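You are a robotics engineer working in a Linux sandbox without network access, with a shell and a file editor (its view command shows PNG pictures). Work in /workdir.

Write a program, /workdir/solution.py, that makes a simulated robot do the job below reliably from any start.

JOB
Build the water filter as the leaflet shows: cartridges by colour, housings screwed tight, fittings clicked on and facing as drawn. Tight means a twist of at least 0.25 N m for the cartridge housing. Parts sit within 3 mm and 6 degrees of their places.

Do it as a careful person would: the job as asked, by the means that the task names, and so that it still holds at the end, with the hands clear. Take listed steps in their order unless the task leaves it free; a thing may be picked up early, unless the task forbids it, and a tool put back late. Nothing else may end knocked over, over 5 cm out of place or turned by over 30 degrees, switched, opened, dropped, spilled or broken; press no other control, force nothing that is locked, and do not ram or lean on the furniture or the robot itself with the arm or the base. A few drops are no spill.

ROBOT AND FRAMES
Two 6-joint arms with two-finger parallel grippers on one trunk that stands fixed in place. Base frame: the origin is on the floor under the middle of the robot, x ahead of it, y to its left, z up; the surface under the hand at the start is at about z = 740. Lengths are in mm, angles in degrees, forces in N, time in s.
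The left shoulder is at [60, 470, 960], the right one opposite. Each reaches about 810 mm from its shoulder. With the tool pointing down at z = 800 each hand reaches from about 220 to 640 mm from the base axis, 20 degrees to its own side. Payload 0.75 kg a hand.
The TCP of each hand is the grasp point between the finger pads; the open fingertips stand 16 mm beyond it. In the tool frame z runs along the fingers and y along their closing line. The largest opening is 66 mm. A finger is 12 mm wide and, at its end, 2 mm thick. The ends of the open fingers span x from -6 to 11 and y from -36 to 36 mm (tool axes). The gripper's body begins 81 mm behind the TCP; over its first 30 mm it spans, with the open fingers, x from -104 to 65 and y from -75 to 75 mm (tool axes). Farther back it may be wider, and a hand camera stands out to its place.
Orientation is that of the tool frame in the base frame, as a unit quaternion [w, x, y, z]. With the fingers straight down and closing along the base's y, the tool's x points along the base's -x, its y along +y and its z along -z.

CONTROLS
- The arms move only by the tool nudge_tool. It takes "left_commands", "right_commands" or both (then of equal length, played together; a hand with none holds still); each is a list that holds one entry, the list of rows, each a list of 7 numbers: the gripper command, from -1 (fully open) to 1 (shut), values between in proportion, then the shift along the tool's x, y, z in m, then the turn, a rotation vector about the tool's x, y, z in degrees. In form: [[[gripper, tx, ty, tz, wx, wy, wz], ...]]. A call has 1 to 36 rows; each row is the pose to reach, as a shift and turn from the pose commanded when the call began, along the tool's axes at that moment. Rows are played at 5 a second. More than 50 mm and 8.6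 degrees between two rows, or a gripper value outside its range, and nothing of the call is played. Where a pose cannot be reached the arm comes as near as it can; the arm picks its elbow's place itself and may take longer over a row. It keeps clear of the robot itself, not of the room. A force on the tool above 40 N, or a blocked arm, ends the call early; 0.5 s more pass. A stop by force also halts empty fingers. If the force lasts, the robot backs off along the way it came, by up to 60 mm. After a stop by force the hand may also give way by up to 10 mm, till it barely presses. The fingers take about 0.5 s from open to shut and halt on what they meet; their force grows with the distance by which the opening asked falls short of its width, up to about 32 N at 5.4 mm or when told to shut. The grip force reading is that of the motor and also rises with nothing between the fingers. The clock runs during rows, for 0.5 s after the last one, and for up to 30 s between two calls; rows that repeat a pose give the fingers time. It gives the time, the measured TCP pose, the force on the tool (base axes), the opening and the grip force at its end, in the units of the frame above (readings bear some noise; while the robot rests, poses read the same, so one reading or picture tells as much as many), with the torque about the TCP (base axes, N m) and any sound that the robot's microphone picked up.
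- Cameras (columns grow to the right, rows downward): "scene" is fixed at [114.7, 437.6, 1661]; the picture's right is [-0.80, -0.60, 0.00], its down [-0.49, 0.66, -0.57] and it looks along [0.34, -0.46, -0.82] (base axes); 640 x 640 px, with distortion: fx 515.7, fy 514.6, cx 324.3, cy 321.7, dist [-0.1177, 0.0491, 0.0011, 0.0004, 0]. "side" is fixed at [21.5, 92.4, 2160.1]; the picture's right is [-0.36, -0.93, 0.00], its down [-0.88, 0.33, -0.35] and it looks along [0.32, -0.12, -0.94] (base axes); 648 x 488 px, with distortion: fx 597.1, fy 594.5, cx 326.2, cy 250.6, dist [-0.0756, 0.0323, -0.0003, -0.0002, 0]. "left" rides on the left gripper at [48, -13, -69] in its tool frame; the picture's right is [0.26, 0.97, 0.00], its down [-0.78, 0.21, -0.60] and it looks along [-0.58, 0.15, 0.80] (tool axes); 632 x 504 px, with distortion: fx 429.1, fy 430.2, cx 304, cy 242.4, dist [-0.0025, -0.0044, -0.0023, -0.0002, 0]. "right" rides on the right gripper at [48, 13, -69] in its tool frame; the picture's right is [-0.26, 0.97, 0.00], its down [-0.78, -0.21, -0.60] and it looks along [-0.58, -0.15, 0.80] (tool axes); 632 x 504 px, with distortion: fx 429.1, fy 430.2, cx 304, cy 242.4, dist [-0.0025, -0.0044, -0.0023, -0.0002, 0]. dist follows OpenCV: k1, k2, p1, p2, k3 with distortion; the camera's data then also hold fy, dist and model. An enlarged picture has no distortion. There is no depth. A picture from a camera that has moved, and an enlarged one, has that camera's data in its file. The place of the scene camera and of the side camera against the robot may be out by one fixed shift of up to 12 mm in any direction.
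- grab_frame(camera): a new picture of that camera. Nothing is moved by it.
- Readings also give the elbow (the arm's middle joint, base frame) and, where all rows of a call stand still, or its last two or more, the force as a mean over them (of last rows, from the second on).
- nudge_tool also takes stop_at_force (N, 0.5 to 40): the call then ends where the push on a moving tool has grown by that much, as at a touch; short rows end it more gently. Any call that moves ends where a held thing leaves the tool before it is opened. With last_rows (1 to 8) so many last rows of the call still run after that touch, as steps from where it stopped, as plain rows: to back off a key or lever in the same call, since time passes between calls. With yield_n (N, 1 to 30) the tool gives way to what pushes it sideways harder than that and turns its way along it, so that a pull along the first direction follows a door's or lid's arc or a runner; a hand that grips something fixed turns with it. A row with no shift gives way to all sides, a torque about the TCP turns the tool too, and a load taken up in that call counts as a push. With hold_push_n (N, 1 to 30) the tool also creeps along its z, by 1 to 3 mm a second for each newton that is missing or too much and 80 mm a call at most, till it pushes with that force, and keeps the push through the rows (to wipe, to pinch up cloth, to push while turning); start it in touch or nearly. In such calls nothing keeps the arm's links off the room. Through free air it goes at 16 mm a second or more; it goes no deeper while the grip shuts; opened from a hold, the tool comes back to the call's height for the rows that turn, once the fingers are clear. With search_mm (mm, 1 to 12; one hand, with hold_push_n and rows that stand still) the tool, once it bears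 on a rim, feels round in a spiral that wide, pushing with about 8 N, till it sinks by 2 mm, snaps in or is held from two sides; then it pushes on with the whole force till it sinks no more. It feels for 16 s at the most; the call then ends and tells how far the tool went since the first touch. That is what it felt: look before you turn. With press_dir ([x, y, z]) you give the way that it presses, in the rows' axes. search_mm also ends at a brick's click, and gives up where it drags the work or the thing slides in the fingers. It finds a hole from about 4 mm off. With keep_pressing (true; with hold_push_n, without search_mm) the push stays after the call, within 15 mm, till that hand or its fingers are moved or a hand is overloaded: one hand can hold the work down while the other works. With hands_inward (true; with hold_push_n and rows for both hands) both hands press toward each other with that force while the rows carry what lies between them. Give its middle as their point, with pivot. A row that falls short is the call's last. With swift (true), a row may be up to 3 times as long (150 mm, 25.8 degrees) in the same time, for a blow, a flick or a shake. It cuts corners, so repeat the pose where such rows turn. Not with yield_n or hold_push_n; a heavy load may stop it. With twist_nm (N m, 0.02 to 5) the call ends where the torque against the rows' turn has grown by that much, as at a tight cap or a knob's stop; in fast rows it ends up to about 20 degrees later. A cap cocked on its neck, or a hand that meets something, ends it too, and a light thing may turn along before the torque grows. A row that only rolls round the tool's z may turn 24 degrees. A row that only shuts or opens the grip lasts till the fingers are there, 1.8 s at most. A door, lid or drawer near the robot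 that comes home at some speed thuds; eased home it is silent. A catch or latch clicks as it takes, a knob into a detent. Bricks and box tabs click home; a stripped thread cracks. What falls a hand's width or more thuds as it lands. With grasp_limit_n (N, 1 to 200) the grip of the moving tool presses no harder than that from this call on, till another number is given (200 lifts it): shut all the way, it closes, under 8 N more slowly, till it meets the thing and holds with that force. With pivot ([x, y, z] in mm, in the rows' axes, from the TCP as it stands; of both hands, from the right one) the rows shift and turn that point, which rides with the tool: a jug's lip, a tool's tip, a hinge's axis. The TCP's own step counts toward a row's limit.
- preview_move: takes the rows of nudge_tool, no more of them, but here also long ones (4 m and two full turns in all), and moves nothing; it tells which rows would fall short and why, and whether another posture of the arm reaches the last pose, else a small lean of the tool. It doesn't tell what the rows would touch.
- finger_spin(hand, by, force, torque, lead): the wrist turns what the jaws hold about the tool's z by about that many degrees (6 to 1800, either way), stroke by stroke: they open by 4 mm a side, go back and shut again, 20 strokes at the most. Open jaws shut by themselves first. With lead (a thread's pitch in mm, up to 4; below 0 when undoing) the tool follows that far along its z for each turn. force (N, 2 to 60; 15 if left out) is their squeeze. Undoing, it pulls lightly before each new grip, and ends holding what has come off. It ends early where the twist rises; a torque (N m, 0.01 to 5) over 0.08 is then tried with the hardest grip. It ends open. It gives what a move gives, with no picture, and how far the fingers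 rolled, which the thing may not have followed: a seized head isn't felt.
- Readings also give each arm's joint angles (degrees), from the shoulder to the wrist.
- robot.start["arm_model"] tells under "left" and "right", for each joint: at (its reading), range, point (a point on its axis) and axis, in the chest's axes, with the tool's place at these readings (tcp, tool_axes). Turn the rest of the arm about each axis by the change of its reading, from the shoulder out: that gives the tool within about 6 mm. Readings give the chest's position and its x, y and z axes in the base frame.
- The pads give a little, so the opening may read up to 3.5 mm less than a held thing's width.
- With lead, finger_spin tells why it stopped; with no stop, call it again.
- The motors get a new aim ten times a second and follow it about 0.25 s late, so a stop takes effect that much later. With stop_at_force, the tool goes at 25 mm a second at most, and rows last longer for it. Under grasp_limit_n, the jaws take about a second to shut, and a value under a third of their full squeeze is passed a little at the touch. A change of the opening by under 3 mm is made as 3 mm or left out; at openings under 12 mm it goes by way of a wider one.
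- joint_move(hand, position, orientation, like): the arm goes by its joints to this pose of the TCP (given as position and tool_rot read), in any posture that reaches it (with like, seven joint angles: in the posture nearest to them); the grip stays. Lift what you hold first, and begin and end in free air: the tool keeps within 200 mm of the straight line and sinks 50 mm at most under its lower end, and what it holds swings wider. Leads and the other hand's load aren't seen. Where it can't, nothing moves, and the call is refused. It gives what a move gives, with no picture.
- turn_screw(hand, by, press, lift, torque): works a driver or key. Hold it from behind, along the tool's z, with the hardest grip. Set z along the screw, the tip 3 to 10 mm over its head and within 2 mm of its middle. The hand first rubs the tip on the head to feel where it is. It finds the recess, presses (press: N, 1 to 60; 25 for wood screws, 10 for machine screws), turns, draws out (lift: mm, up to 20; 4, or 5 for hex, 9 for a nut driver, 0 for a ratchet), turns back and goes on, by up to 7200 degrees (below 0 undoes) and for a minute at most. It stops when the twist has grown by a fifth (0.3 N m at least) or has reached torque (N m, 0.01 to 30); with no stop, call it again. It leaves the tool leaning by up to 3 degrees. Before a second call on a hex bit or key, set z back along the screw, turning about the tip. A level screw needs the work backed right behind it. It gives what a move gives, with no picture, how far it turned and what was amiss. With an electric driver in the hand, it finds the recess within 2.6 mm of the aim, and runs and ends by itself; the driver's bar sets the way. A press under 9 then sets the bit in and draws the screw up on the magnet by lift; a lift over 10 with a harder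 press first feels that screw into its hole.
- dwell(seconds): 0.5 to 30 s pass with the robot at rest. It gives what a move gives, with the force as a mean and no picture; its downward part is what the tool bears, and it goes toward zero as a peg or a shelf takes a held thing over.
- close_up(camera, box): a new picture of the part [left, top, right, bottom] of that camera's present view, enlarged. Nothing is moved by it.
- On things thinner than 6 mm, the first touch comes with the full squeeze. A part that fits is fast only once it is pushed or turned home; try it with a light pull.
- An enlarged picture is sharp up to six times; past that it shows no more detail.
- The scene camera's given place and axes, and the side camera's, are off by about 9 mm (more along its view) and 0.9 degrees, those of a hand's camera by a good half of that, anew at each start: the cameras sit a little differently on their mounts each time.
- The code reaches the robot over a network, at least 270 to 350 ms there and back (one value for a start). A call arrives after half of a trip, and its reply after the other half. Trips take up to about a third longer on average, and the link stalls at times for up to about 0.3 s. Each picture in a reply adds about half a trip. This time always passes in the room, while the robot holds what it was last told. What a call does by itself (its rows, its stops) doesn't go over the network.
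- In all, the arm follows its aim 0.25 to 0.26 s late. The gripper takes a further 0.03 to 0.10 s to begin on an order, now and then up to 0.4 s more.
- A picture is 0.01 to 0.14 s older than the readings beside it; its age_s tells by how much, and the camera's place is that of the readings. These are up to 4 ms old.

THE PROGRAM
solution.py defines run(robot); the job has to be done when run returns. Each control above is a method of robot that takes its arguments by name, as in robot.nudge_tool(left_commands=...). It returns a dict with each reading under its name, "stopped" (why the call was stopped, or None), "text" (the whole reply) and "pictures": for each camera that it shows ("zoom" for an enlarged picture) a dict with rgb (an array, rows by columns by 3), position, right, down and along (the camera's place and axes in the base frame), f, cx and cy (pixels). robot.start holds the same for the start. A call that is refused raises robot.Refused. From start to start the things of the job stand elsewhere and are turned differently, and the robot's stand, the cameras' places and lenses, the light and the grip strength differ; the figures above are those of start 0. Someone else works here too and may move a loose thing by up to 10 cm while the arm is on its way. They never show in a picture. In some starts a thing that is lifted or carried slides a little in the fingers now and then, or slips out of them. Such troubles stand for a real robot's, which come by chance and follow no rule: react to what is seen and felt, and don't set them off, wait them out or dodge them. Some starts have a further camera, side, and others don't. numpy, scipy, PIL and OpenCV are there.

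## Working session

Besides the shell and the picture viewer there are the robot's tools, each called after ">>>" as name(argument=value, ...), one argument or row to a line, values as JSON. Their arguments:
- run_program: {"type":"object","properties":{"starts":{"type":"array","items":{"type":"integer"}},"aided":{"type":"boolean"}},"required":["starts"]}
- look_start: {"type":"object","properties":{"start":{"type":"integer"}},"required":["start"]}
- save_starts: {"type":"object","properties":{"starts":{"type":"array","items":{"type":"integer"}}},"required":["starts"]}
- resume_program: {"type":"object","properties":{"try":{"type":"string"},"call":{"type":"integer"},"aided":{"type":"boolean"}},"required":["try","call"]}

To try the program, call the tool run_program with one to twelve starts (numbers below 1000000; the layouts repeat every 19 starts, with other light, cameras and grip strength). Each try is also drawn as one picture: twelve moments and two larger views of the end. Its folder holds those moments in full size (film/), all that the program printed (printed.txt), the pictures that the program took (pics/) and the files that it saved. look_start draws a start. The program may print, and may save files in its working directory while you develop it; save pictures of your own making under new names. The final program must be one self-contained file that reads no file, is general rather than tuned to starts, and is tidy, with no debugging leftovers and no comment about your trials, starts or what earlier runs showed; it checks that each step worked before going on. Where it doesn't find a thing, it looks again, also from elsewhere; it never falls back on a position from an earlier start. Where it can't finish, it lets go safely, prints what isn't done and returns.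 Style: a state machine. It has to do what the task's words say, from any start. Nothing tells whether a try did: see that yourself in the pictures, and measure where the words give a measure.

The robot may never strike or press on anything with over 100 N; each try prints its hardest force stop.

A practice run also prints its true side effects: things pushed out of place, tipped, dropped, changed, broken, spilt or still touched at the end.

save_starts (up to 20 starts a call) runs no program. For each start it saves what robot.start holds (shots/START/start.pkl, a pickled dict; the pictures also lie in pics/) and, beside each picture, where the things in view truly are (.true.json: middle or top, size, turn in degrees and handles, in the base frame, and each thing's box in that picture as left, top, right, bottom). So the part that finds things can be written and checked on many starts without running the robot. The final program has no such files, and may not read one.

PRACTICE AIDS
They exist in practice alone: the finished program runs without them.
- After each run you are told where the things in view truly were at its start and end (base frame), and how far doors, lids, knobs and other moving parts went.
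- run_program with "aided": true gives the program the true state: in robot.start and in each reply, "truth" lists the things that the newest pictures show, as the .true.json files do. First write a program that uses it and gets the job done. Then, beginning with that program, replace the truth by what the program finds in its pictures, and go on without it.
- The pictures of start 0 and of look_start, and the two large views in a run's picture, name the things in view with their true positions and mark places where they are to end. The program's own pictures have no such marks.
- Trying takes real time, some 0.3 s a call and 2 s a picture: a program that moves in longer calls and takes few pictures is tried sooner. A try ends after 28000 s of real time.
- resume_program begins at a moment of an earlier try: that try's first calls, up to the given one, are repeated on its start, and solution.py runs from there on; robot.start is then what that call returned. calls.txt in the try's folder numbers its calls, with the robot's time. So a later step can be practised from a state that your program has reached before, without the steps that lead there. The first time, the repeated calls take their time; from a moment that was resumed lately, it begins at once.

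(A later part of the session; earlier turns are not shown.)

```bash
cd /workdir && cat src/a_geometry.py src/b_shapes.py
```

```text
"""Builds the water filter of the leaflet with two arms.

Lengths are in mm and angles in degrees. A pose is a 4 x 4 matrix.
"""
from contextlib import suppress
from functools import lru_cache
from itertools import product

import cv2
import numpy as np
from scipy.optimize import least_squares
from scipy.spatial import ConvexHull
from scipy.spatial.transform import Rotation

TABLE = 740.0
X, Y, Z = np.eye(3)
HANDS = ("left", "right")


# ---------------------------------------------------------------- geometry

def norm(v):
    return np.linalg.norm(v, axis=-1)


def unit(v):
    v = np.asarray(v, float)
    return v / (norm(v)[..., None] + 1e-12)


def dot(a, b):
    return (a * b).sum(-1)


def angle(a, b):
    return np.degrees(np.arccos(np.clip(dot(unit(a), unit(b)), -1, 1)))


def wrap(degrees):
    return (degrees + 180) % 360 - 180


def rot(vector):
    """Rotation matrix of a rotation vector."""
    return Rotation.from_rotvec(np.radians(vector)).as_matrix()


def rot_vector(R):
    return np.degrees(Rotation.from_matrix(R[..., :3, :3]).as_rotvec())


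def about(axis, degrees):
    """Rotation matrices about axis 0, 1 or 2."""
    a = np.radians(degrees)
    i, j = (axis + 1) % 3, (axis + 2) % 3
    R = np.zeros(np.shape(a) + (3, 3))
    R[..., axis, axis] = 1
    R[..., i, i] = R[..., j, j] = np.cos(a)
    R[..., j, i] = np.sin(a)
    R[..., i, j] = -np.sin(a)
    return R


def round_z(*headings):
    """Level directions."""
    return about(2, np.array(headings or range(0, 180, 15)))[..., 0]


def round_y(*slopes):
    return about(1, np.array(slopes, float))[..., 0]


def pose(p=(0, 0, 0), R=np.eye(3)):
    T = np.zeros(np.broadcast_shapes(np.shape(p)[:-1], np.shape(R)[:-2]) + (4, 4))
    T[..., :3, :3], T[..., :3, 3], T[..., 3, 3] = R, p, 1
    return T


def inverse(T):
    R = np.swapaxes(T[..., :3, :3], -1, -2)
    return pose(-(R @ T[..., :3, 3:])[..., 0], R)


def apply(T, points):
    points = np.asarray(points, float)
    if points.ndim == 1:
        return T[..., :3, :3] @ points + T[..., :3, 3]
    return points @ np.swapaxes(T[..., :3, :3], -1, -2) + T[..., None, :3, 3]


def shifted(T, shift):
    return pose(shift) @ T


def moved(T, step, centre):
    """T shifted by step[:3] and turned by step[3:] about a point, in world axes."""
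    R = rot(step[3:])
    return pose(centre + step[:3] - R @ centre, R) @ T


def difference(A, B, point=(0, 0, 0)):
    """The shift of a body point and the turn that lead from pose A to pose B."""
    turn = B[..., :3, :3] @ np.swapaxes(A[..., :3, :3], -1, -2)
    return np.concatenate([apply(B, point) - apply(A, point), rot_vector(turn)], -1)


def align(a, b):
    """The smallest rotation that takes direction a to direction b."""
    axis = np.cross(a, b)
    if norm(axis) < 1e-9:
        axis = np.cross(a, [0.3, 0.5, 0.8])
    return rot(unit(axis) * angle(a, b))


def levelled(T, height):
    """Pose T stood upright at a height."""
    return pose(np.r_[T[:2, 3], height], align(T[:3, 2], Z) @ T[:3, :3])


def heading(v):
    return np.degrees(np.arctan2(v[..., 1], v[..., 0]))


# ---------------------------------------------------------------- kinematics

SHOULDER = {"left": np.array([60.0, 470, 960]), "right": np.array([60.0, -470, 960])}
MIRROR = {"left": np.array([-1, 1, 1, -1, 1, -1]), "right": np.ones(6)}
UPPER_ARM, FOREARM, HAND_LENGTH = np.hypot(300, 60), 300.0, 199.8
ELBOW_SET = np.degrees(np.arctan2(60, 300))
FLANGE = about(1, 90.0)
JOINT_RANGE = np.array([[-115, 115], [-80, 69.3], [30, 152], [-160, 160], [6, 123], [-171, 171]])


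def chain(hand, q):
    """Tool pose, elbow, wrist and the six joint axes for joint angles q."""
    q = np.asarray(q, float) * MIRROR[hand]
    waist = about(2, q[..., 0])
    elbow = SHOULDER[hand] + (waist @ about(1, q[..., 1] + ELBOW_SET))[..., 2] * UPPER_ARM
    forearm = waist @ about(1, q[..., 1] + q[..., 2] - 90)
    wrist = elbow + forearm[..., 0] * FOREARM
    rolled = forearm @ about(0, q[..., 3])
    R = rolled @ about(1, q[..., 4]) @ about(0, q[..., 5]) @ FLANGE
    axes = np.stack([waist[..., 2], waist[..., 1], waist[..., 1],
                     forearm[..., 0], rolled[..., 1], R[..., 2]], -2)
    return pose(wrist + R[..., 2] * HAND_LENGTH, R), elbow, wrist, axes * MIRROR[hand][:, None]


def forward(hand, q):
    return chain(hand, q)[0]


def jacobian(hand, q):
    """Tool shift and turn for each degree of each joint."""
    T, elbow, wrist, axes = chain(hand, q)
    points = np.array([SHOULDER[hand]] * 2 + [elbow] + [wrist] * 3)
    return np.hstack([np.radians(np.cross(axes, T[:3, 3] - points)), axes]).T


def joints_for(hand, T):
    """Elbow-up joint angles for tool poses; NaN where the arm is too short."""
    w = T[..., :3, 3] - T[..., :3, 2] * HAND_LENGTH - SHOULDER[hand]
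    span, out = norm(w), norm(w[..., :2])
    cosine = (UPPER_ARM ** 2 + span ** 2 - FOREARM ** 2) / (2 * UPPER_ARM * span)
    upper = np.arctan2(out, w[..., 2]) - np.arccos(np.where(abs(cosine) <= 1, cosine, np.nan))
    pitch = np.degrees(np.arctan2(UPPER_ARM * np.cos(upper) - w[..., 2], out - UPPER_ARM * np.sin(upper)))
    lift = np.degrees(upper) - ELBOW_SET
    M = about(1, -pitch) @ about(2, -heading(w)) @ T[..., :3, :3] @ FLANGE.T
    wrist = np.degrees([np.arctan2(M[..., 1, 0], -M[..., 2, 0]), np.arccos(np.clip(M[..., 0, 0], -1, 1)),
                        np.arctan2(M[..., 0, 1], M[..., 0, 2])])
    return np.stack([heading(w), lift, pitch + 90 - lift, *wrist], -1) * MIRROR[hand]


def joint_margin(q):
    """How far the joints are from the ends of their working range."""
    margin = np.minimum(q - JOINT_RANGE[:, 0], JOINT_RANGE[:, 1] - q).min(-1)
    return np.nan_to_num(margin, nan=-99.0)


# ---------------------------------------------------------------- colours

# A tint is log(red / green), log(blue / green) and log brightness, all against the wood of the table.
# A colour is a band between two tints: its ends, its half width and its range of brightness.
WOOD = np.array([0.21, -0.33, 4.9])
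TINTS = {
    "any": (0, 0, 0, 0.1, 9, -9, 9),
    "pale": (-0.15, 0.16, 0, -0.04, 0.1, -0.7, 9),
    "wood": (-0.07, 0.07, 0.04, -0.09, 0.09, -0.7, 0.5),
    "dark": (0, 0, 0, 0.1, 9, -9, -0.5),
    "red": (0.5, 0.22, 1.6, 0.25, 0.27, -9, 9),
    "green": (-0.48, -0.02, -0.6, -0.5, 0.22, -9, 9),
    "blue": (-0.38, 0.52, -1.0, 1.0, 0.16, -9, 9),
    "yellow": (-0.12, -0.33, 0.08, -1.3, 0.16, -0.9, 9),
    "brass": (0.0, -0.3, 0.15, -1.0, 0.17, -9, 9),
    "orange": (0.25, -0.35, 0.45, -1.0, 0.17, -9, 9),
    "white": (-0.23, 0.33, -0.15, 0.22, 0.1, 0.1, 9),
    "grey": (-0.23, 0.33, -0.16, 0.25, 0.1, -1.3, 0.25),
    "black": (-0.2, 0.3, 0.0, 0.03, 0.13, -9, -0.5),
    "glass": (-0.2, 0.26, -0.5, 0.6, 0.1, -1.2, 0.3),
    "chrome": (-0.22, 0.32, -0.09, 0.14, 0.08, -1.3, 9),
}
COLOURS = list(TINTS)
BANDS = np.array(list(TINTS.values()), np.float32)


def tint(rgb):
    red, green, blue = np.moveaxis(np.log(rgb + np.float32(6)), -1, 0)
    return np.stack([red - green, blue - green, (red + green + blue) / 3], -1)


def likeness(tints, colour):
    """How well tints match a colour, given by its number: from 0 to 1."""
    u0, v0, u1, v1, width, low, high = np.moveaxis(BANDS[colour], -1, 0)
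    u, v, level = tints[..., 0] - u0, tints[..., 1] - v0, tints[..., 2]
    du, dv = u1 - u0, v1 - v0
    t = np.clip((u * du + v * dv) / (du * du + dv * dv), 0, 1)
    off = ((u - t * du) ** 2 + (v - t * dv) ** 2) / width ** 2
    return np.clip(np.minimum(level - low, high - level) * 4 + 0.5, 0, 1) / (1 + off ** 3)


# ---------------------------------------------------------------- shapes

class Cylinder:
    """A solid or hollow cylinder along the z of its frame."""

    def __init__(self, frame, radius, low, high, bore=0.0):
        self.into = inverse(frame @ pose(Z * (low + high) / 2))
        self.radius, self.half, self.bore = radius, (high - low) / 2, bore
        self.points = self.surface(9.0)

    def distance(self, points):
        p = apply(self.into, points)
        out = np.hypot(p[..., 0], p[..., 1])
        a, b = np.maximum(out - self.radius, self.bore - out if self.bore else -99), abs(p[..., 2]) - self.half
        return np.hypot(np.maximum(a, 0), np.maximum(b, 0)) + np.minimum(np.maximum(a, b), 0)

    def crossing(self, points, eye, grow):
        """At which share of the way from each point to the eye the solid ends; 0 if it is not in the way."""
        p = apply(self.into, points)
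        d = apply(self.into, eye) - p + 1e-7
        a, b = dot(d[:, :2], d[:, :2]), dot(p[:, :2], d[:, :2])
        square = b * b - a * (dot(p[:, :2], p[:, :2]) - (self.radius + grow) ** 2)
        root = np.sqrt(np.maximum(square, 0))
        ends = (np.array([[-1], [1]]) * (self.half + grow) - p[:, 2]) / d[:, 2]
        enter = np.maximum(np.maximum((-b - root) / a, ends.min(0)), 0)
        leave = np.minimum(np.minimum((-b + root) / a, ends.max(0)), 1)
        hit = (square > 0) & (enter < leave)
        if self.bore:
            widest = np.maximum(*(norm(p[:, :2] + d[:, :2] * t[:, None]) for t in (enter, leave)))
            hit &= widest > self.bore - grow
        return leave * hit

    def surface(self, spacing, depth=0.0):
        count = max(6, int(2 * np.pi * self.radius / spacing))
        ring = about(2, np.arange(count) * 360 / count)[..., 0] * (self.radius - depth)
        half = max(self.half - depth / 2, 0)
        points = [ring + Z * z for z in np.linspace(-half, half, int(2 * half / spacing) + 2)]
        if not self.bore:
            points += [ring[::2] * 0.55 + Z * z for z in (-half, half)]
        return apply(inverse(self.into), np.vstack(points))


class Hull:
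    """The convex hull of some corners."""

    def __init__(self, corners):
        self.corners = np.array(corners, float)
        self.planes = np.unique(ConvexHull(self.corners).equations.round(5), axis=0)
        self.points = self.surface(9.0)

    @classmethod
    def box(cls, xs, ys, zs):
        return cls([(x, y, z) for x in xs for y in ys for z in zs])

    def distance(self, points):
        return (points @ self.planes[:, :3].T + self.planes[:, 3]).max(-1)

    def crossing(self, points, eye, grow):
        height = points @ self.planes[:, :3].T + self.planes[:, 3] - grow
        rate = (eye - points) @ self.planes[:, :3].T + 1e-7
        enter = np.where(rate < 0, -height / rate, 0).max(1)
        leave = np.where(rate > 0, -height / rate, 1).min(1)
        return leave * (np.maximum(enter, 0) < np.minimum(leave, 1))

    def surface(self, spacing):
        points = []
        for i, a in enumerate(self.corners):
            for b in self.corners[:i]:
                points.append(np.linspace(a, b, int(norm(a - b) / spacing) + 2))
        points = np.vstack(points)
        points = points[self.distance(points) > -0.5]
        order = np.argsort(norm(points[:, None] - self.corners).min(1), kind="stable")
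        first = np.unique(np.floor(points[order] / spacing), axis=0, return_index=True)[1]
        return points[order][first]


class Shape:
    """A rigid thing: edges and coloured marks by which it is seen, and solids that hide and collide."""

    def __init__(self, spacing=3.0, solids=()):
        self.spacing = spacing
        self.solids, self._rims, self._limbs, self._marks = list(solids), [], [], []

    def _count(self, length, least):
        return max(least, int(length / self.spacing))

    def mark(self, points, colour):
        """Points on or just under the surface that show a colour."""
        self._marks.append(np.c_[points, np.full(len(points), COLOURS.index(colour))])
        return self

    def rim(self, points, along, faces, outward, colour, crease, convex=True):
        """Edge points between two faces; a crease shows even where it is no outline."""
        columns = [points, along, *faces, outward, [COLOURS.index(colour), crease, convex]]
        self._rims.append(np.stack([np.broadcast_to(c, points.shape) for c in columns], 1))

    def limb(self, a, b, radii, colour, least=1, facing=np.zeros(3)):
        """The two outlines of a cone from a to b, where they face the given way."""
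        length = norm(b - a)
        count = self._count(length, least)
        t = (np.arange(count)[:, None] + 0.5) / count
        slope = (radii[0] - radii[1]) / np.hypot(length, radii[0] - radii[1])
        for side in (1, -1):
            data = np.hstack([radii[0] + t * (radii[1] - radii[0]), t * 0 + slope, t * 0 + side])
            columns = [a + t * (b - a), unit(b - a), facing, data, [COLOURS.index(colour)] * 3]
            self._limbs.append(np.stack([np.broadcast_to(c, data.shape) for c in columns], 1))

    def lathe(self, profile, colour, frame=np.eye(4), creases=(), bore=0.0):
        """A turned body; the profile is (radius, height) from below, round the outside, to above."""
        profile = np.array(profile, float)
        steps = np.diff(profile, axis=0)
        normals = unit(np.c_[steps[:, 1], -steps[:, 0]])
        axis = frame[:3, 2]
        for i, (radius, height) in enumerate(profile[1:-1], 1):
            count = self._count(2 * np.pi * round(radius), 14)
            out = about(2, 5 + np.arange(count) * 360 / count)[..., 0] @ frame[:3, :3].T
            faces = [out * n[0] + axis * n[1] for n in normals[i - 1:i + 1]]
            convex = steps[i - 1, 0] * steps[i, 1] > steps[i - 1, 1] * steps[i, 0]
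            self.rim(apply(frame, Z * height) + out * radius, np.cross(axis, out), faces,
                     faces[0] + faces[1], colour, i in creases, convex)
        for a, b in zip(profile, profile[1:]):
            if b[1] - a[1] > 1.6:
                self.limb(apply(frame, Z * a[1]), apply(frame, Z * b[1]), (a[0], b[0]), colour)
                self.solids.append(Cylinder(frame, (a[0] + b[0]) / 2, a[1], b[1], bore))
                self.mark(self.solids[-1].surface(self.spacing * 2, 2.8), colour)
        return self

    def tube(self, path, radius, colour):
        path = np.array(path, float)
        for a, b in zip(path, path[1:]):
            self.limb(a, b, (radius, radius), colour)
            self.solids.append(Cylinder(pose(a, align(Z, b - a)), radius, 0, norm(b - a)))
            self.mark(np.linspace(a, b, int(norm(b - a) / 1.5)), colour)
        return self

    def patch(self, corners, colour):
        """A flat marking, its corners anticlockwise."""
        corners = np.array(corners, float)
        up = unit(np.cross(corners[1] - corners[0], corners[2] - corners[1]))
        for a, b in zip(corners, np.roll(corners, -1, 0)):
            count = self._count(norm(b - a), 3)
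            points = a + (np.arange(count)[:, None] + 1) / (count + 1) * (b - a)
            self.rim(points, unit(b - a), (up, up), np.cross(unit(b - a), up), colour, True)
            self.mark(points + 5 * np.cross(up, unit(b - a)), colour)
        return self

    def block(self, xs, ys, zs, colour):
        """A box with the four edges of its top."""
        corners = np.array([(xs[i], ys[j], zs[1]) for i, j in ((0, 0), (1, 0), (1, 1), (0, 1))], float)
        for a, b in zip(corners, np.roll(corners, -1, 0)):
            out = np.cross(unit(b - a), Z)
            points = np.linspace(a, b, self._count(norm(b - a), 3) + 2)[1:-1]
            self.rim(points, unit(b - a), (Z, out), Z + out, colour, True)
        self.solids.append(Hull.box(xs, ys, zs))
        return self

    def finish(self):
        self.rims = np.concatenate(self._rims or [np.zeros((0, 6, 3))]).transpose(1, 0, 2)
        self.limbs = np.concatenate(self._limbs or [np.zeros((0, 5, 3))]).transpose(1, 0, 2)
        self.marks = np.concatenate(self._marks or [np.zeros((0, 4))])
        self.cloud = np.vstack([solid.points for solid in self.solids])
        self.centre = (self.cloud.min(0) + self.cloud.max(0)) / 2
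        self.size = norm(self.cloud - self.centre).max()
        return self

    def distance(self, points):
        return np.min([solid.distance(points) for solid in self.solids], 0)

    def crossing(self, points, eye, grow):
        return np.max([solid.crossing(points, eye, grow) for solid in self.solids], 0)

    def hides(self, points, eye, grow):
        return self.crossing(points, eye, grow) > 0

    def edges(self, eye):
        """All edge samples: place, tangent, outward, colour, and whether the eye sees them."""
        points, along, first, second, outward, flags = self.rims
        front = [dot(eye - points, face) > 0 for face in (first, second)]
        shown = ((front[0] != front[1]) & (flags[:, 2] > 0)) | (front[0] & front[1] & (flags[:, 1] > 0))
        middle, axis, facing, data, colour = self.limbs
        radius, slope, side = data.T[..., None]
        level = dot(eye - middle, axis)[:, None]
        toward = eye - middle - axis * level
        flat = np.sqrt(1 - slope ** 2)
        cosine = (radius - slope * level / flat) / (norm(toward)[:, None] + 1e-9)
        sine = np.sqrt(np.maximum(1 - cosine ** 2, 0))
        out = unit(toward) * cosine + np.cross(axis, unit(toward)) * sine * side
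        points = np.vstack([points, middle + out * radius])
        shown = np.r_[shown, (sine[:, 0] > 0) & (dot(out, facing) >= 0)]
        shown[shown] = ~self.hides(points[shown], eye, -0.4)
        return (points, np.vstack([along, axis * flat - out * slope]),
                np.vstack([outward, out * flat + axis * slope]),
                np.r_[flags[:, 0], colour[:, 0]].astype(int), shown)
```

```bash
cd /workdir && cat src/c_parts.py src/d_vision.py
```

```text
# ---------------------------------------------------------------- the kit

DECK = 30.0
STATIONS = {"sediment": -84.0, "carbon": 0.0, "resin": 84.0}
WRAPS = {"sediment": "pale", "carbon": "black", "resin": "orange"}
INLET, GAUGE_PIN, TAP_PIN, CAP_PIN = (-152, 30), (-152, -30), (152, 30), (152, -30)


def pin(radius, low, high, bevel=0.8):
    return [(0, low), (radius, low), (radius, high - bevel), (radius - bevel, high), (0, high)]


def base_shape():
    shape = Shape(4.0)
    for name, x in STATIONS.items():
        shape.lathe(pin(21.2, 0, 14.6), "grey", pose([x, 0, DECK]))
        shape.lathe(pin(6.27, 14.6, 30.8, 1.2), "grey", pose([x, 0, DECK]))
        shape.patch([(x + a, b, DECK + 0.2) for a, b in ((-20.1, -50), (20.1, -50), (20.1, -35.8), (-20.1, -35.8))],
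                    WRAPS[name])
    shape.lathe(pin(6.8, 0, 15.8), "brass", pose([*GAUGE_PIN, DECK]))
    shape.lathe(pin(10.35, 0, 14.8)[:-1] + [(6.15, 14.8), (6.15, 10)], "grey", pose([*INLET, DECK]), [4])
    for place in (TAP_PIN, CAP_PIN):
        shape.lathe(pin(6.8, 0, 23.8), "grey", pose([*place, DECK]))
    for out, half, length in ((X, 179.6, 48), (-X, 179.6, 48), (Y, 57.6, 170), (-Y, 57.6, 170)):
        middle, along = out * (half - 5.3) + Z * (DECK - 5.3), np.cross(Z, out) * length
        shape.limb(middle - along, middle + along, (5.3, 5.3), "white", facing=out + Z * 0.8)
    shape.mark([(x, y, DECK) for x in range(-170, 171, 20) for y in (-29, 30, 46) if abs(x) < 135 or y > 40], "white")
    shape.solids.append(Hull([(x * (180 - cut), y * (58 - cut), z) for x in (1, -1) for y in (1, -1)
                              for cut, z in ((0.5, 0), (0.5, DECK - 5.5), (5.5, DECK))]))
    return shape.finish()


def cartridge_shape(colour):
    return (Shape().lathe([(6.8, 4), (6.8, 0), (17.4, 0), (18, 0.6), (18, 4.7), (0, 4.7)], "white", creases=[1])
            .lathe([(17.9, 4.7), (17.9, 80.1)], colour)
            .lathe([(0, 80.1), (18, 80.1), (18, 84.2), (17.4, 84.8), (6.8, 84.8), (6.8, 81)], "white", creases=[4])
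            .finish())


def housing_shape():
    return (Shape(4.0).lathe([(21.6, 3), (21.6, 0), (26.9, 0), (27.7, 0.8), (27.7, 14), (0, 14)], "blue", creases=[1])
            .lathe([(25.3, 14), (25.3, 91.6)], "glass")
            .lathe([(0, 91.6), (27.5, 91.6), (27.5, 106.9), (26, 110.4), (16, 112.2), (0, 113.2)], "blue").finish())


def gauge_shape():
    dial = pose([0, 0, 45], about(0, -90))
    return (Shape(2.5).lathe([(7.3, 3), (7.3, 0), (12.5, 0), (13, 0.5), (13, 17.6), (11.3, 17.6), (6.1, 27.5)],
                             "brass", creases=[1])
            .lathe([(0, -8), (20.9, -8), (20.9, 6.2), (19, 8.1), (0, 8.1)], "black", dial)
            .lathe([(0, -8.1), (18, -8.1), (19, -8.1)], "white", dial, [1])
            .mark(apply(dial, about(2, np.arange(0, 360, 10))[..., 0] * 14 - Z * 8), "white").finish())


def elbow_shape():
    nozzle = pose([0, 0, 33.8], about(1, -90))
    return (Shape(2.0).lathe([(10.9, 3), (10.9, 0), (15, 0), (15.5, 0.5), (15.5, 37.9), (10.9, 43.9), (0, 43.9)],
                             "grey", creases=[1])
            .lathe([(8, 13), (8, 28), (0, 28)], "grey", nozzle)
            .lathe([(6.8, 28), (6.8, 31.8), (0, 31.8)], "blue", nozzle).finish())


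def faucet_shape():
    path = [(0, 32.6), (0, 96), (1.2, 103.1), (5.5, 112), (13.5, 119.9), (24.8, 124.4), (33, 124.8), (44, 124.8),
            (54.7, 123), (62.4, 114.9), (65, 107), (65, 84.6)]
    return (Shape().lathe([(7.2, 3), (7.2, 0), (15.3, 0), (15.8, 0.5), (15.8, 28), (5.3, 32.6)], "chrome", creases=[1])
            .tube([(x, 0, z) for x, z in path], 5.3, "chrome")
            .lathe([(5.3, -1), (5.3, 0), (0, 0)], "chrome", pose([65, 0, 84.6], about(0, 180))).finish())


def leaflet_shape():
    card = [(0, 210, 0), (0, -210, 0), (150, -210, 268), (150, 210, 268)]
    shape = Shape(12.0).patch(card, "white")
    shape.solids.append(Hull(card + [(193, y, 0) for y in (210, -210)]))
    return shape.finish()


def rack_shape():
    shape = Shape(5.0).block((-70, 70), (-105, 105), (0, 16), "any")
    for y in (-75, -25, 25, 75):
        shape.lathe([(9, 16.1), (6.7, 16.1), (6.7, 14)], "any", pose([-45, y, 0]), [1])
        shape.mark([(-45, y, 16)], "dark")
    for y in (-68, 0, 68):
        shape.mark(about(2, np.arange(0, 360, 45))[..., 0] * 25 + [22.5, y, 27], "red")
    shape.solids.append(Hull.box((12, 33), (-102, 102), (16, 24)))
    return shape.finish()


SHAPES = {
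    "leaflet": leaflet_shape(),
    "rack": rack_shape(),
    "base": base_shape(),
    **{name: cartridge_shape(colour) for name, colour in WRAPS.items()},
    "housing": housing_shape(),
    "gauge": gauge_shape(),
    "elbow": elbow_shape(),
    "faucet": faucet_shape(),
    "seal": Shape().lathe([(21.9, 1), (21.9, 0), (27.7, 0), (27.7, 4.6), (21.9, 4.6), (21.9, 0), (23, 0)],
                          "red", bore=21.9).finish(),
    "plug": Shape(2.0).lathe([(0, 0), (5.6, 0), (6.2, 0.6), (6.2, 9.8), (11.4, 9.8), (11.4, 18.9), (10.4, 19.9),
                              (0, 19.9)], "green").finish(),
    "strainer": Shape(2.0).lathe([(0, 0), (5.2, 0), (5.8, 0.6), (5.8, 13.3)], "any")
    .lathe([(0, 13.3), (9.8, 13.3), (9.8, 21.4), (9.3, 21.9), (4.8, 21.9), (4.8, 17)], "yellow", creases=[4]).finish(),
    "cap": Shape(2.5).lathe([(7.3, 3), (7.3, 0), (14.5, 0), (14.5, 21.3), (11, 24.8), (0, 24.8)],
                            "blue", creases=[1]).finish(),
    "collar": Shape(2.5).lathe([(7.3, 4), (7.3, 0), (17.8, 0), (17.4, 9), (7.3, 9), (7.3, 5)],
                               "chrome", creases=[1, 2, 3, 4], bore=7.3).finish(),
    "stand": Shape().lathe([(0, 0), (35, 0), (35, 10.4), (6.7, 10.4), (6.7, 24.7), (0, 24.7)],
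                           "chrome", creases=[2]).finish(),
}

ROUND = {*STATIONS, "housing", "seal", "plug", "strainer", "cap", "collar", "stand"}
CLICKING = {"gauge", "elbow", "cap", "faucet"}
COUNTS = {"seal": 3, "plug": 3, "housing": 3, "collar": 2}


def resting(kind, tilt=0.0, roll=0.0, height=0.0):
    """The pose, over the origin, of a thing that rests tipped so far on a top of that height."""
    T = pose(R=about(1, tilt) @ about(2, roll))
    low = apply(T, SHAPES[kind].cloud)[:, 2].min()
    return shifted(T, np.r_[-apply(T, SHAPES[kind].centre)[:2], height - low])


# The ways in which a thing can rest: upright first, then as (tilt, roll).
TIPPED = {
    **{name: [(90, 0)] for name in STATIONS},
    "housing": [(90, 0), (180, 0)],
    "plug": [(62, 0), (180, 0)],
    "strainer": [(72, 0), (180, 0)],
    "cap": [(90, 0), (180, 0)],
    "gauge": [(96.2, 90), (96.2, -90)],
    "elbow": [(90, 105.8), (90, -105.8), (180, 0)],
    "faucet": [(96.4, 90), (96.4, -90)],
}
RESTS = {kind: [resting(kind, *way) for way in [(0, 0), *TIPPED.get(kind, [])]] for kind in SHAPES}
ON_STAND, STAND_PIN = pose(Z * 10.4), 14.3
LEANING = pose(Z * 1.8, about(1, 4.5))

OPEN = 66.0
TIP = np.array([3.0, 0, 16])
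FINGER = np.array([(x, y, z) for z, xs, ys in (
    (16.3, (-1, 8), (0, 2)), (-30, (-17, 21), (4,)), (-30, (-9, 13), (25,)), (-47, (-24, 28), (5.5,)),
    (-47, (-20, 24), (28.5,)), (-73, (-24, 28), (8, 28.5))) for x in xs for y in ys])


@lru_cache(None)
def fingers_shape(width):
    return Shape(solids=[Hull((FINGER + Y * width / 2) * [1, sign, 1]) for sign in (1, -1)]).finish()


@lru_cache(None)
def hand_shape(hand, width):
    side = 13 if hand == "right" else -13
    return Shape(solids=fingers_shape(width).solids + [
        Hull.box((-25, 24), (-76, 76), (-100, -73)),
        Hull([(x, side + y, z) for x, z in ((56, -66), (38, -79), (68, -83), (51, -96)) for y in (-13, 13)]),
        Hull.box((-40, 55), (-24, 24), (-135, -95)),
        Hull.box((-104, -40), (-26, 26), (-140, -95)),
        Cylinder(np.eye(4), 38, -220, -135)]).finish()


# ---------------------------------------------------------------- vision

class View:
    """A picture with the pose of its camera."""

    def __init__(self, picture):
        self.rgb = np.ascontiguousarray(picture["rgb"], np.uint8)
        self.size = np.array(self.rgb.shape[1::-1])
        self.focal = np.array([picture["f"], picture.get("fy", picture["f"])], float)
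        self.middle = np.array([picture["cx"], picture["cy"]], float)
        self.lens = np.array(picture.get("dist", np.zeros(5)), float)
        u, _, v = np.linalg.svd(np.array([picture["right"], picture["down"], picture["along"]]).T)
        self.given = pose(picture["position"], u @ v)
        self.pose = self.given
        self.screens, self.far = [], False
        tints = tint(self.rgb[::8, ::8]).reshape(-1, 3)
        self.wood = WOOD
        for width in (0.14, 0.08, 0.08):
            near = (norm(tints[:, :2] - self.wood[:2]) < width) & (tints[:, 2] > 4)
            self.wood = np.median(tints[near], 0) if near.mean() > 0.05 else self.wood
        self.wood = self.wood.astype(np.float32)

    @property
    def eye(self):
        return self.pose[:3, 3]

    def pixels(self, points):
        q = (points - self.eye) @ self.pose[:3, :3]
        x = q[..., :2] / np.maximum(q[..., 2:], 1e-2)
        if self.lens.any():
            k1, k2, p1, p2, k3 = self.lens
            r, a, b = np.minimum(dot(x, x), 2), x[..., 0], x[..., 1]
            x = x * (1 + r * (k1 + r * (k2 + r * k3)))[..., None] + np.stack(
                [2 * p1 * a * b + p2 * (r + 2 * a * a), p1 * (r + 2 * b * b) + 2 * p2 * a * b], -1)
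        return x * self.focal + self.middle

    def rays(self, pixels):
        x = (np.asarray(pixels, float) - self.middle) / self.focal
        x = cv2.undistortPoints(x.reshape(-1, 1, 2), np.eye(3), self.lens)[:, 0]
        return np.c_[x, np.ones(len(x))] @ self.pose[:3, :3].T

    def on_level(self, pixels, height):
        rays = self.rays(pixels)
        return self.eye + rays * (height - self.eye[2]) / np.minimum(rays[:, 2:], -1e-3)

    def scale(self, point):
        """Pixels for each mm at a point."""
        return self.focal[0] / max((point - self.eye) @ self.pose[:3, 2], 10)

    def inside(self, pixels, border=4):
        return ((pixels >= border) & (pixels < self.size - 1 - border)).all(-1)

    def hidden(self, points, others, grow=1.0):
        """Which points lie behind the other things, given as (shape, pose)."""
        hidden = np.zeros(len(points), bool)
        rays = unit(points - self.eye)
        for shape, T in [*others, *self.screens]:
            centre = apply(T, shape.centre) - self.eye
            near = ~hidden & (norm(np.cross(rays, centre)) < shape.size + 3)
            if near.any():
                into = inverse(T)
                start = points[near] - rays[near] * (grow + 1.5)
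                hidden[near] = shape.hides(apply(into, start), apply(into, self.eye), grow)
        return hidden

    def sample(self, pixels):
        pixels = pixels.astype(np.float32)
        return cv2.remap(self.rgb, pixels[..., 0], pixels[..., 1], cv2.INTER_LINEAR,
                         borderMode=cv2.BORDER_REPLICATE).astype(np.float32)

    def likeness(self, rgb, colour):
        """How well pixels match a colour, in the light or in the shade; chrome may mirror anything."""
        tints = tint(rgb) - self.wood
        match = np.maximum(likeness(tints, colour), 0.9 * likeness(tints + np.float32(Z * 0.6), colour))
        return np.maximum(match, 0.6 * (colour == COLOURS.index("chrome")))


class Outline:
    """The edge samples of a shape at a pose that a view should show."""

    def __init__(self, view, shape, T, others=()):
        points, along, outward, colours, shown = shape.edges(apply(inverse(T), view.eye))
        index = np.flatnonzero(shown)
        self.whole = max(len(index), 1)
        points = apply(T, points[index])
        pixels = view.pixels(points)
        keep = view.inside(pixels)
        keep[keep] = ~view.hidden(points[keep], others)
        self.index = index[keep]
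        self.points, self.pixels, self.colours = points[keep], pixels[keep], colours[self.index]
        along, outward = (view.pixels(self.points + 0.05 * v[self.index] @ T[:3, :3].T) - self.pixels
                          for v in (along, outward))
        normals = unit(np.c_[along[:, 1], -along[:, 0]])
        self.normals = normals * np.where(dot(outward, normals) < 0, -1, 1)[:, None]
        self.view = view

    def __len__(self):
        return len(self.index)

    def measure(self, reach, depth):
        """Offset along each normal to the likeliest edge within reach, its contrast, and how well
        the colour fits at that depth within it."""
        steps = np.arange(-reach - depth, reach + 3, dtype=float)
        line = self.pixels[:, None] + self.normals[:, None] * steps[:, None]
        along = self.normals[:, None, ::-1] * [1.5, -1.5]
        profile = sum(self.view.sample(line + k * along) for k in (-1, 0, 1)) / 3
        colour = self.view.likeness(profile[:, :2 * reach + 1], self.colours[:, None])
        profile, steps = profile[:, depth - 2:], steps[depth:-2]
        slope = norm(profile[:, 2:] - profile[:, :-2]) * 160 / (profile[:, 1:-1].mean(2) + 40)
        before, here, after = slope[:, :-2], slope[:, 1:-1], slope[:, 2:]
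        peaks = here * (here >= after) * (here > before)
        best = (np.sqrt(np.minimum(peaks, 60)) * (0.4 + colour) * np.exp(-(steps / reach) ** 2)).argmax(1)
        pick = np.arange(len(best)), best
        bend = np.minimum(before[pick] - 2 * here[pick] + after[pick], -1e-6)
        return steps[best] + np.clip((before[pick] - after[pick]) / (2 * bend), -1, 1), peaks[pick], colour[pick]

    def gradient(self, centre):
        """Pixels along each normal for each mm and degree that the shape moves; from afar, distance doesn't show."""
        base = self.pixels
        shift = np.stack([dot(self.view.pixels(self.points + 0.01 * e) - base, self.normals) / 0.01
                          for e in np.eye(3)], 1)
        ray = unit(centre - self.view.eye) * self.view.far
        return np.hstack([shift - np.outer(shift @ ray, ray), np.radians(np.cross(self.points - centre, shift))])


class Fit:
    """A fitted pose, the share of edges that agree with it, and its information matrix."""

    def __init__(self, T, quality=0.0, seen=0.0, information=np.zeros((6, 6))):
        self.pose, self.quality, self.seen, self.information = T, quality, seen, information


def fit_pose(views, shape, T, stiffness, others=(), reach=4.0, anchor=None, rounds=8, pivot=None):
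    """Moves a shape onto the edges in the views; stiffness ties it, about a pivot, to the anchor pose.
    The outline may also swell a little, so that its size is not taken for its distance."""
    anchor, pivot = T if anchor is None else anchor, shape.centre if pivot is None else pivot
    stiffness = np.diag(np.r_[stiffness, 16] + 1e-3)
    fit = Fit(T)
    for share in np.minimum(np.geomspace(1.4, 0.15, rounds), 1):
        centre = apply(T, pivot)
        rows, whole = [], 0
        for view in views:
            outline = Outline(view, shape, T, others)
            whole += outline.whole
            if len(outline):
                scale = view.scale(apply(T, shape.centre))
                span = int(np.clip(reach * share * scale, 3, 30))
                fine = max(1.0, 0.3 * scale)
                sizes = np.tile([scale, max(span / 4, 0.8 * fine), fine], (len(outline), 1))
                rows.append(np.c_[outline.gradient(centre), sizes, *outline.measure(span, int(2.5 + 0.6 * scale))])
        if sum(map(len, rows)) < 10:
            return Fit(T)
        rows = np.vstack(rows)
        J, (spread, fine, offset, contrast, colour) = rows[:, :7], rows[:, 7:].T
        pull = stiffness @ np.r_[difference(T, anchor, pivot), 0]
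        step = np.zeros(7)
        for _ in range(4):
            weight = np.minimum(contrast / 20, 1) * (0.3 + 0.7 * colour) / 4 / (spread ** 2 + (offset - J @ step) ** 2)
            information = J.T @ (J * weight[:, None])
            step = np.linalg.solve(information + stiffness, J.T @ (weight * offset) + pull)
        T = moved(T, step[:6], centre)
        agree = (abs(offset - J @ step) < 1.2 * fine) & (contrast > 6)
        fit = Fit(T, (agree * (0.4 + 0.6 * colour)).mean(), len(rows) / whole, information[:6, :6])
    return fit


def best(fits):
    return max(fits, key=lambda fit: fit.quality)
```

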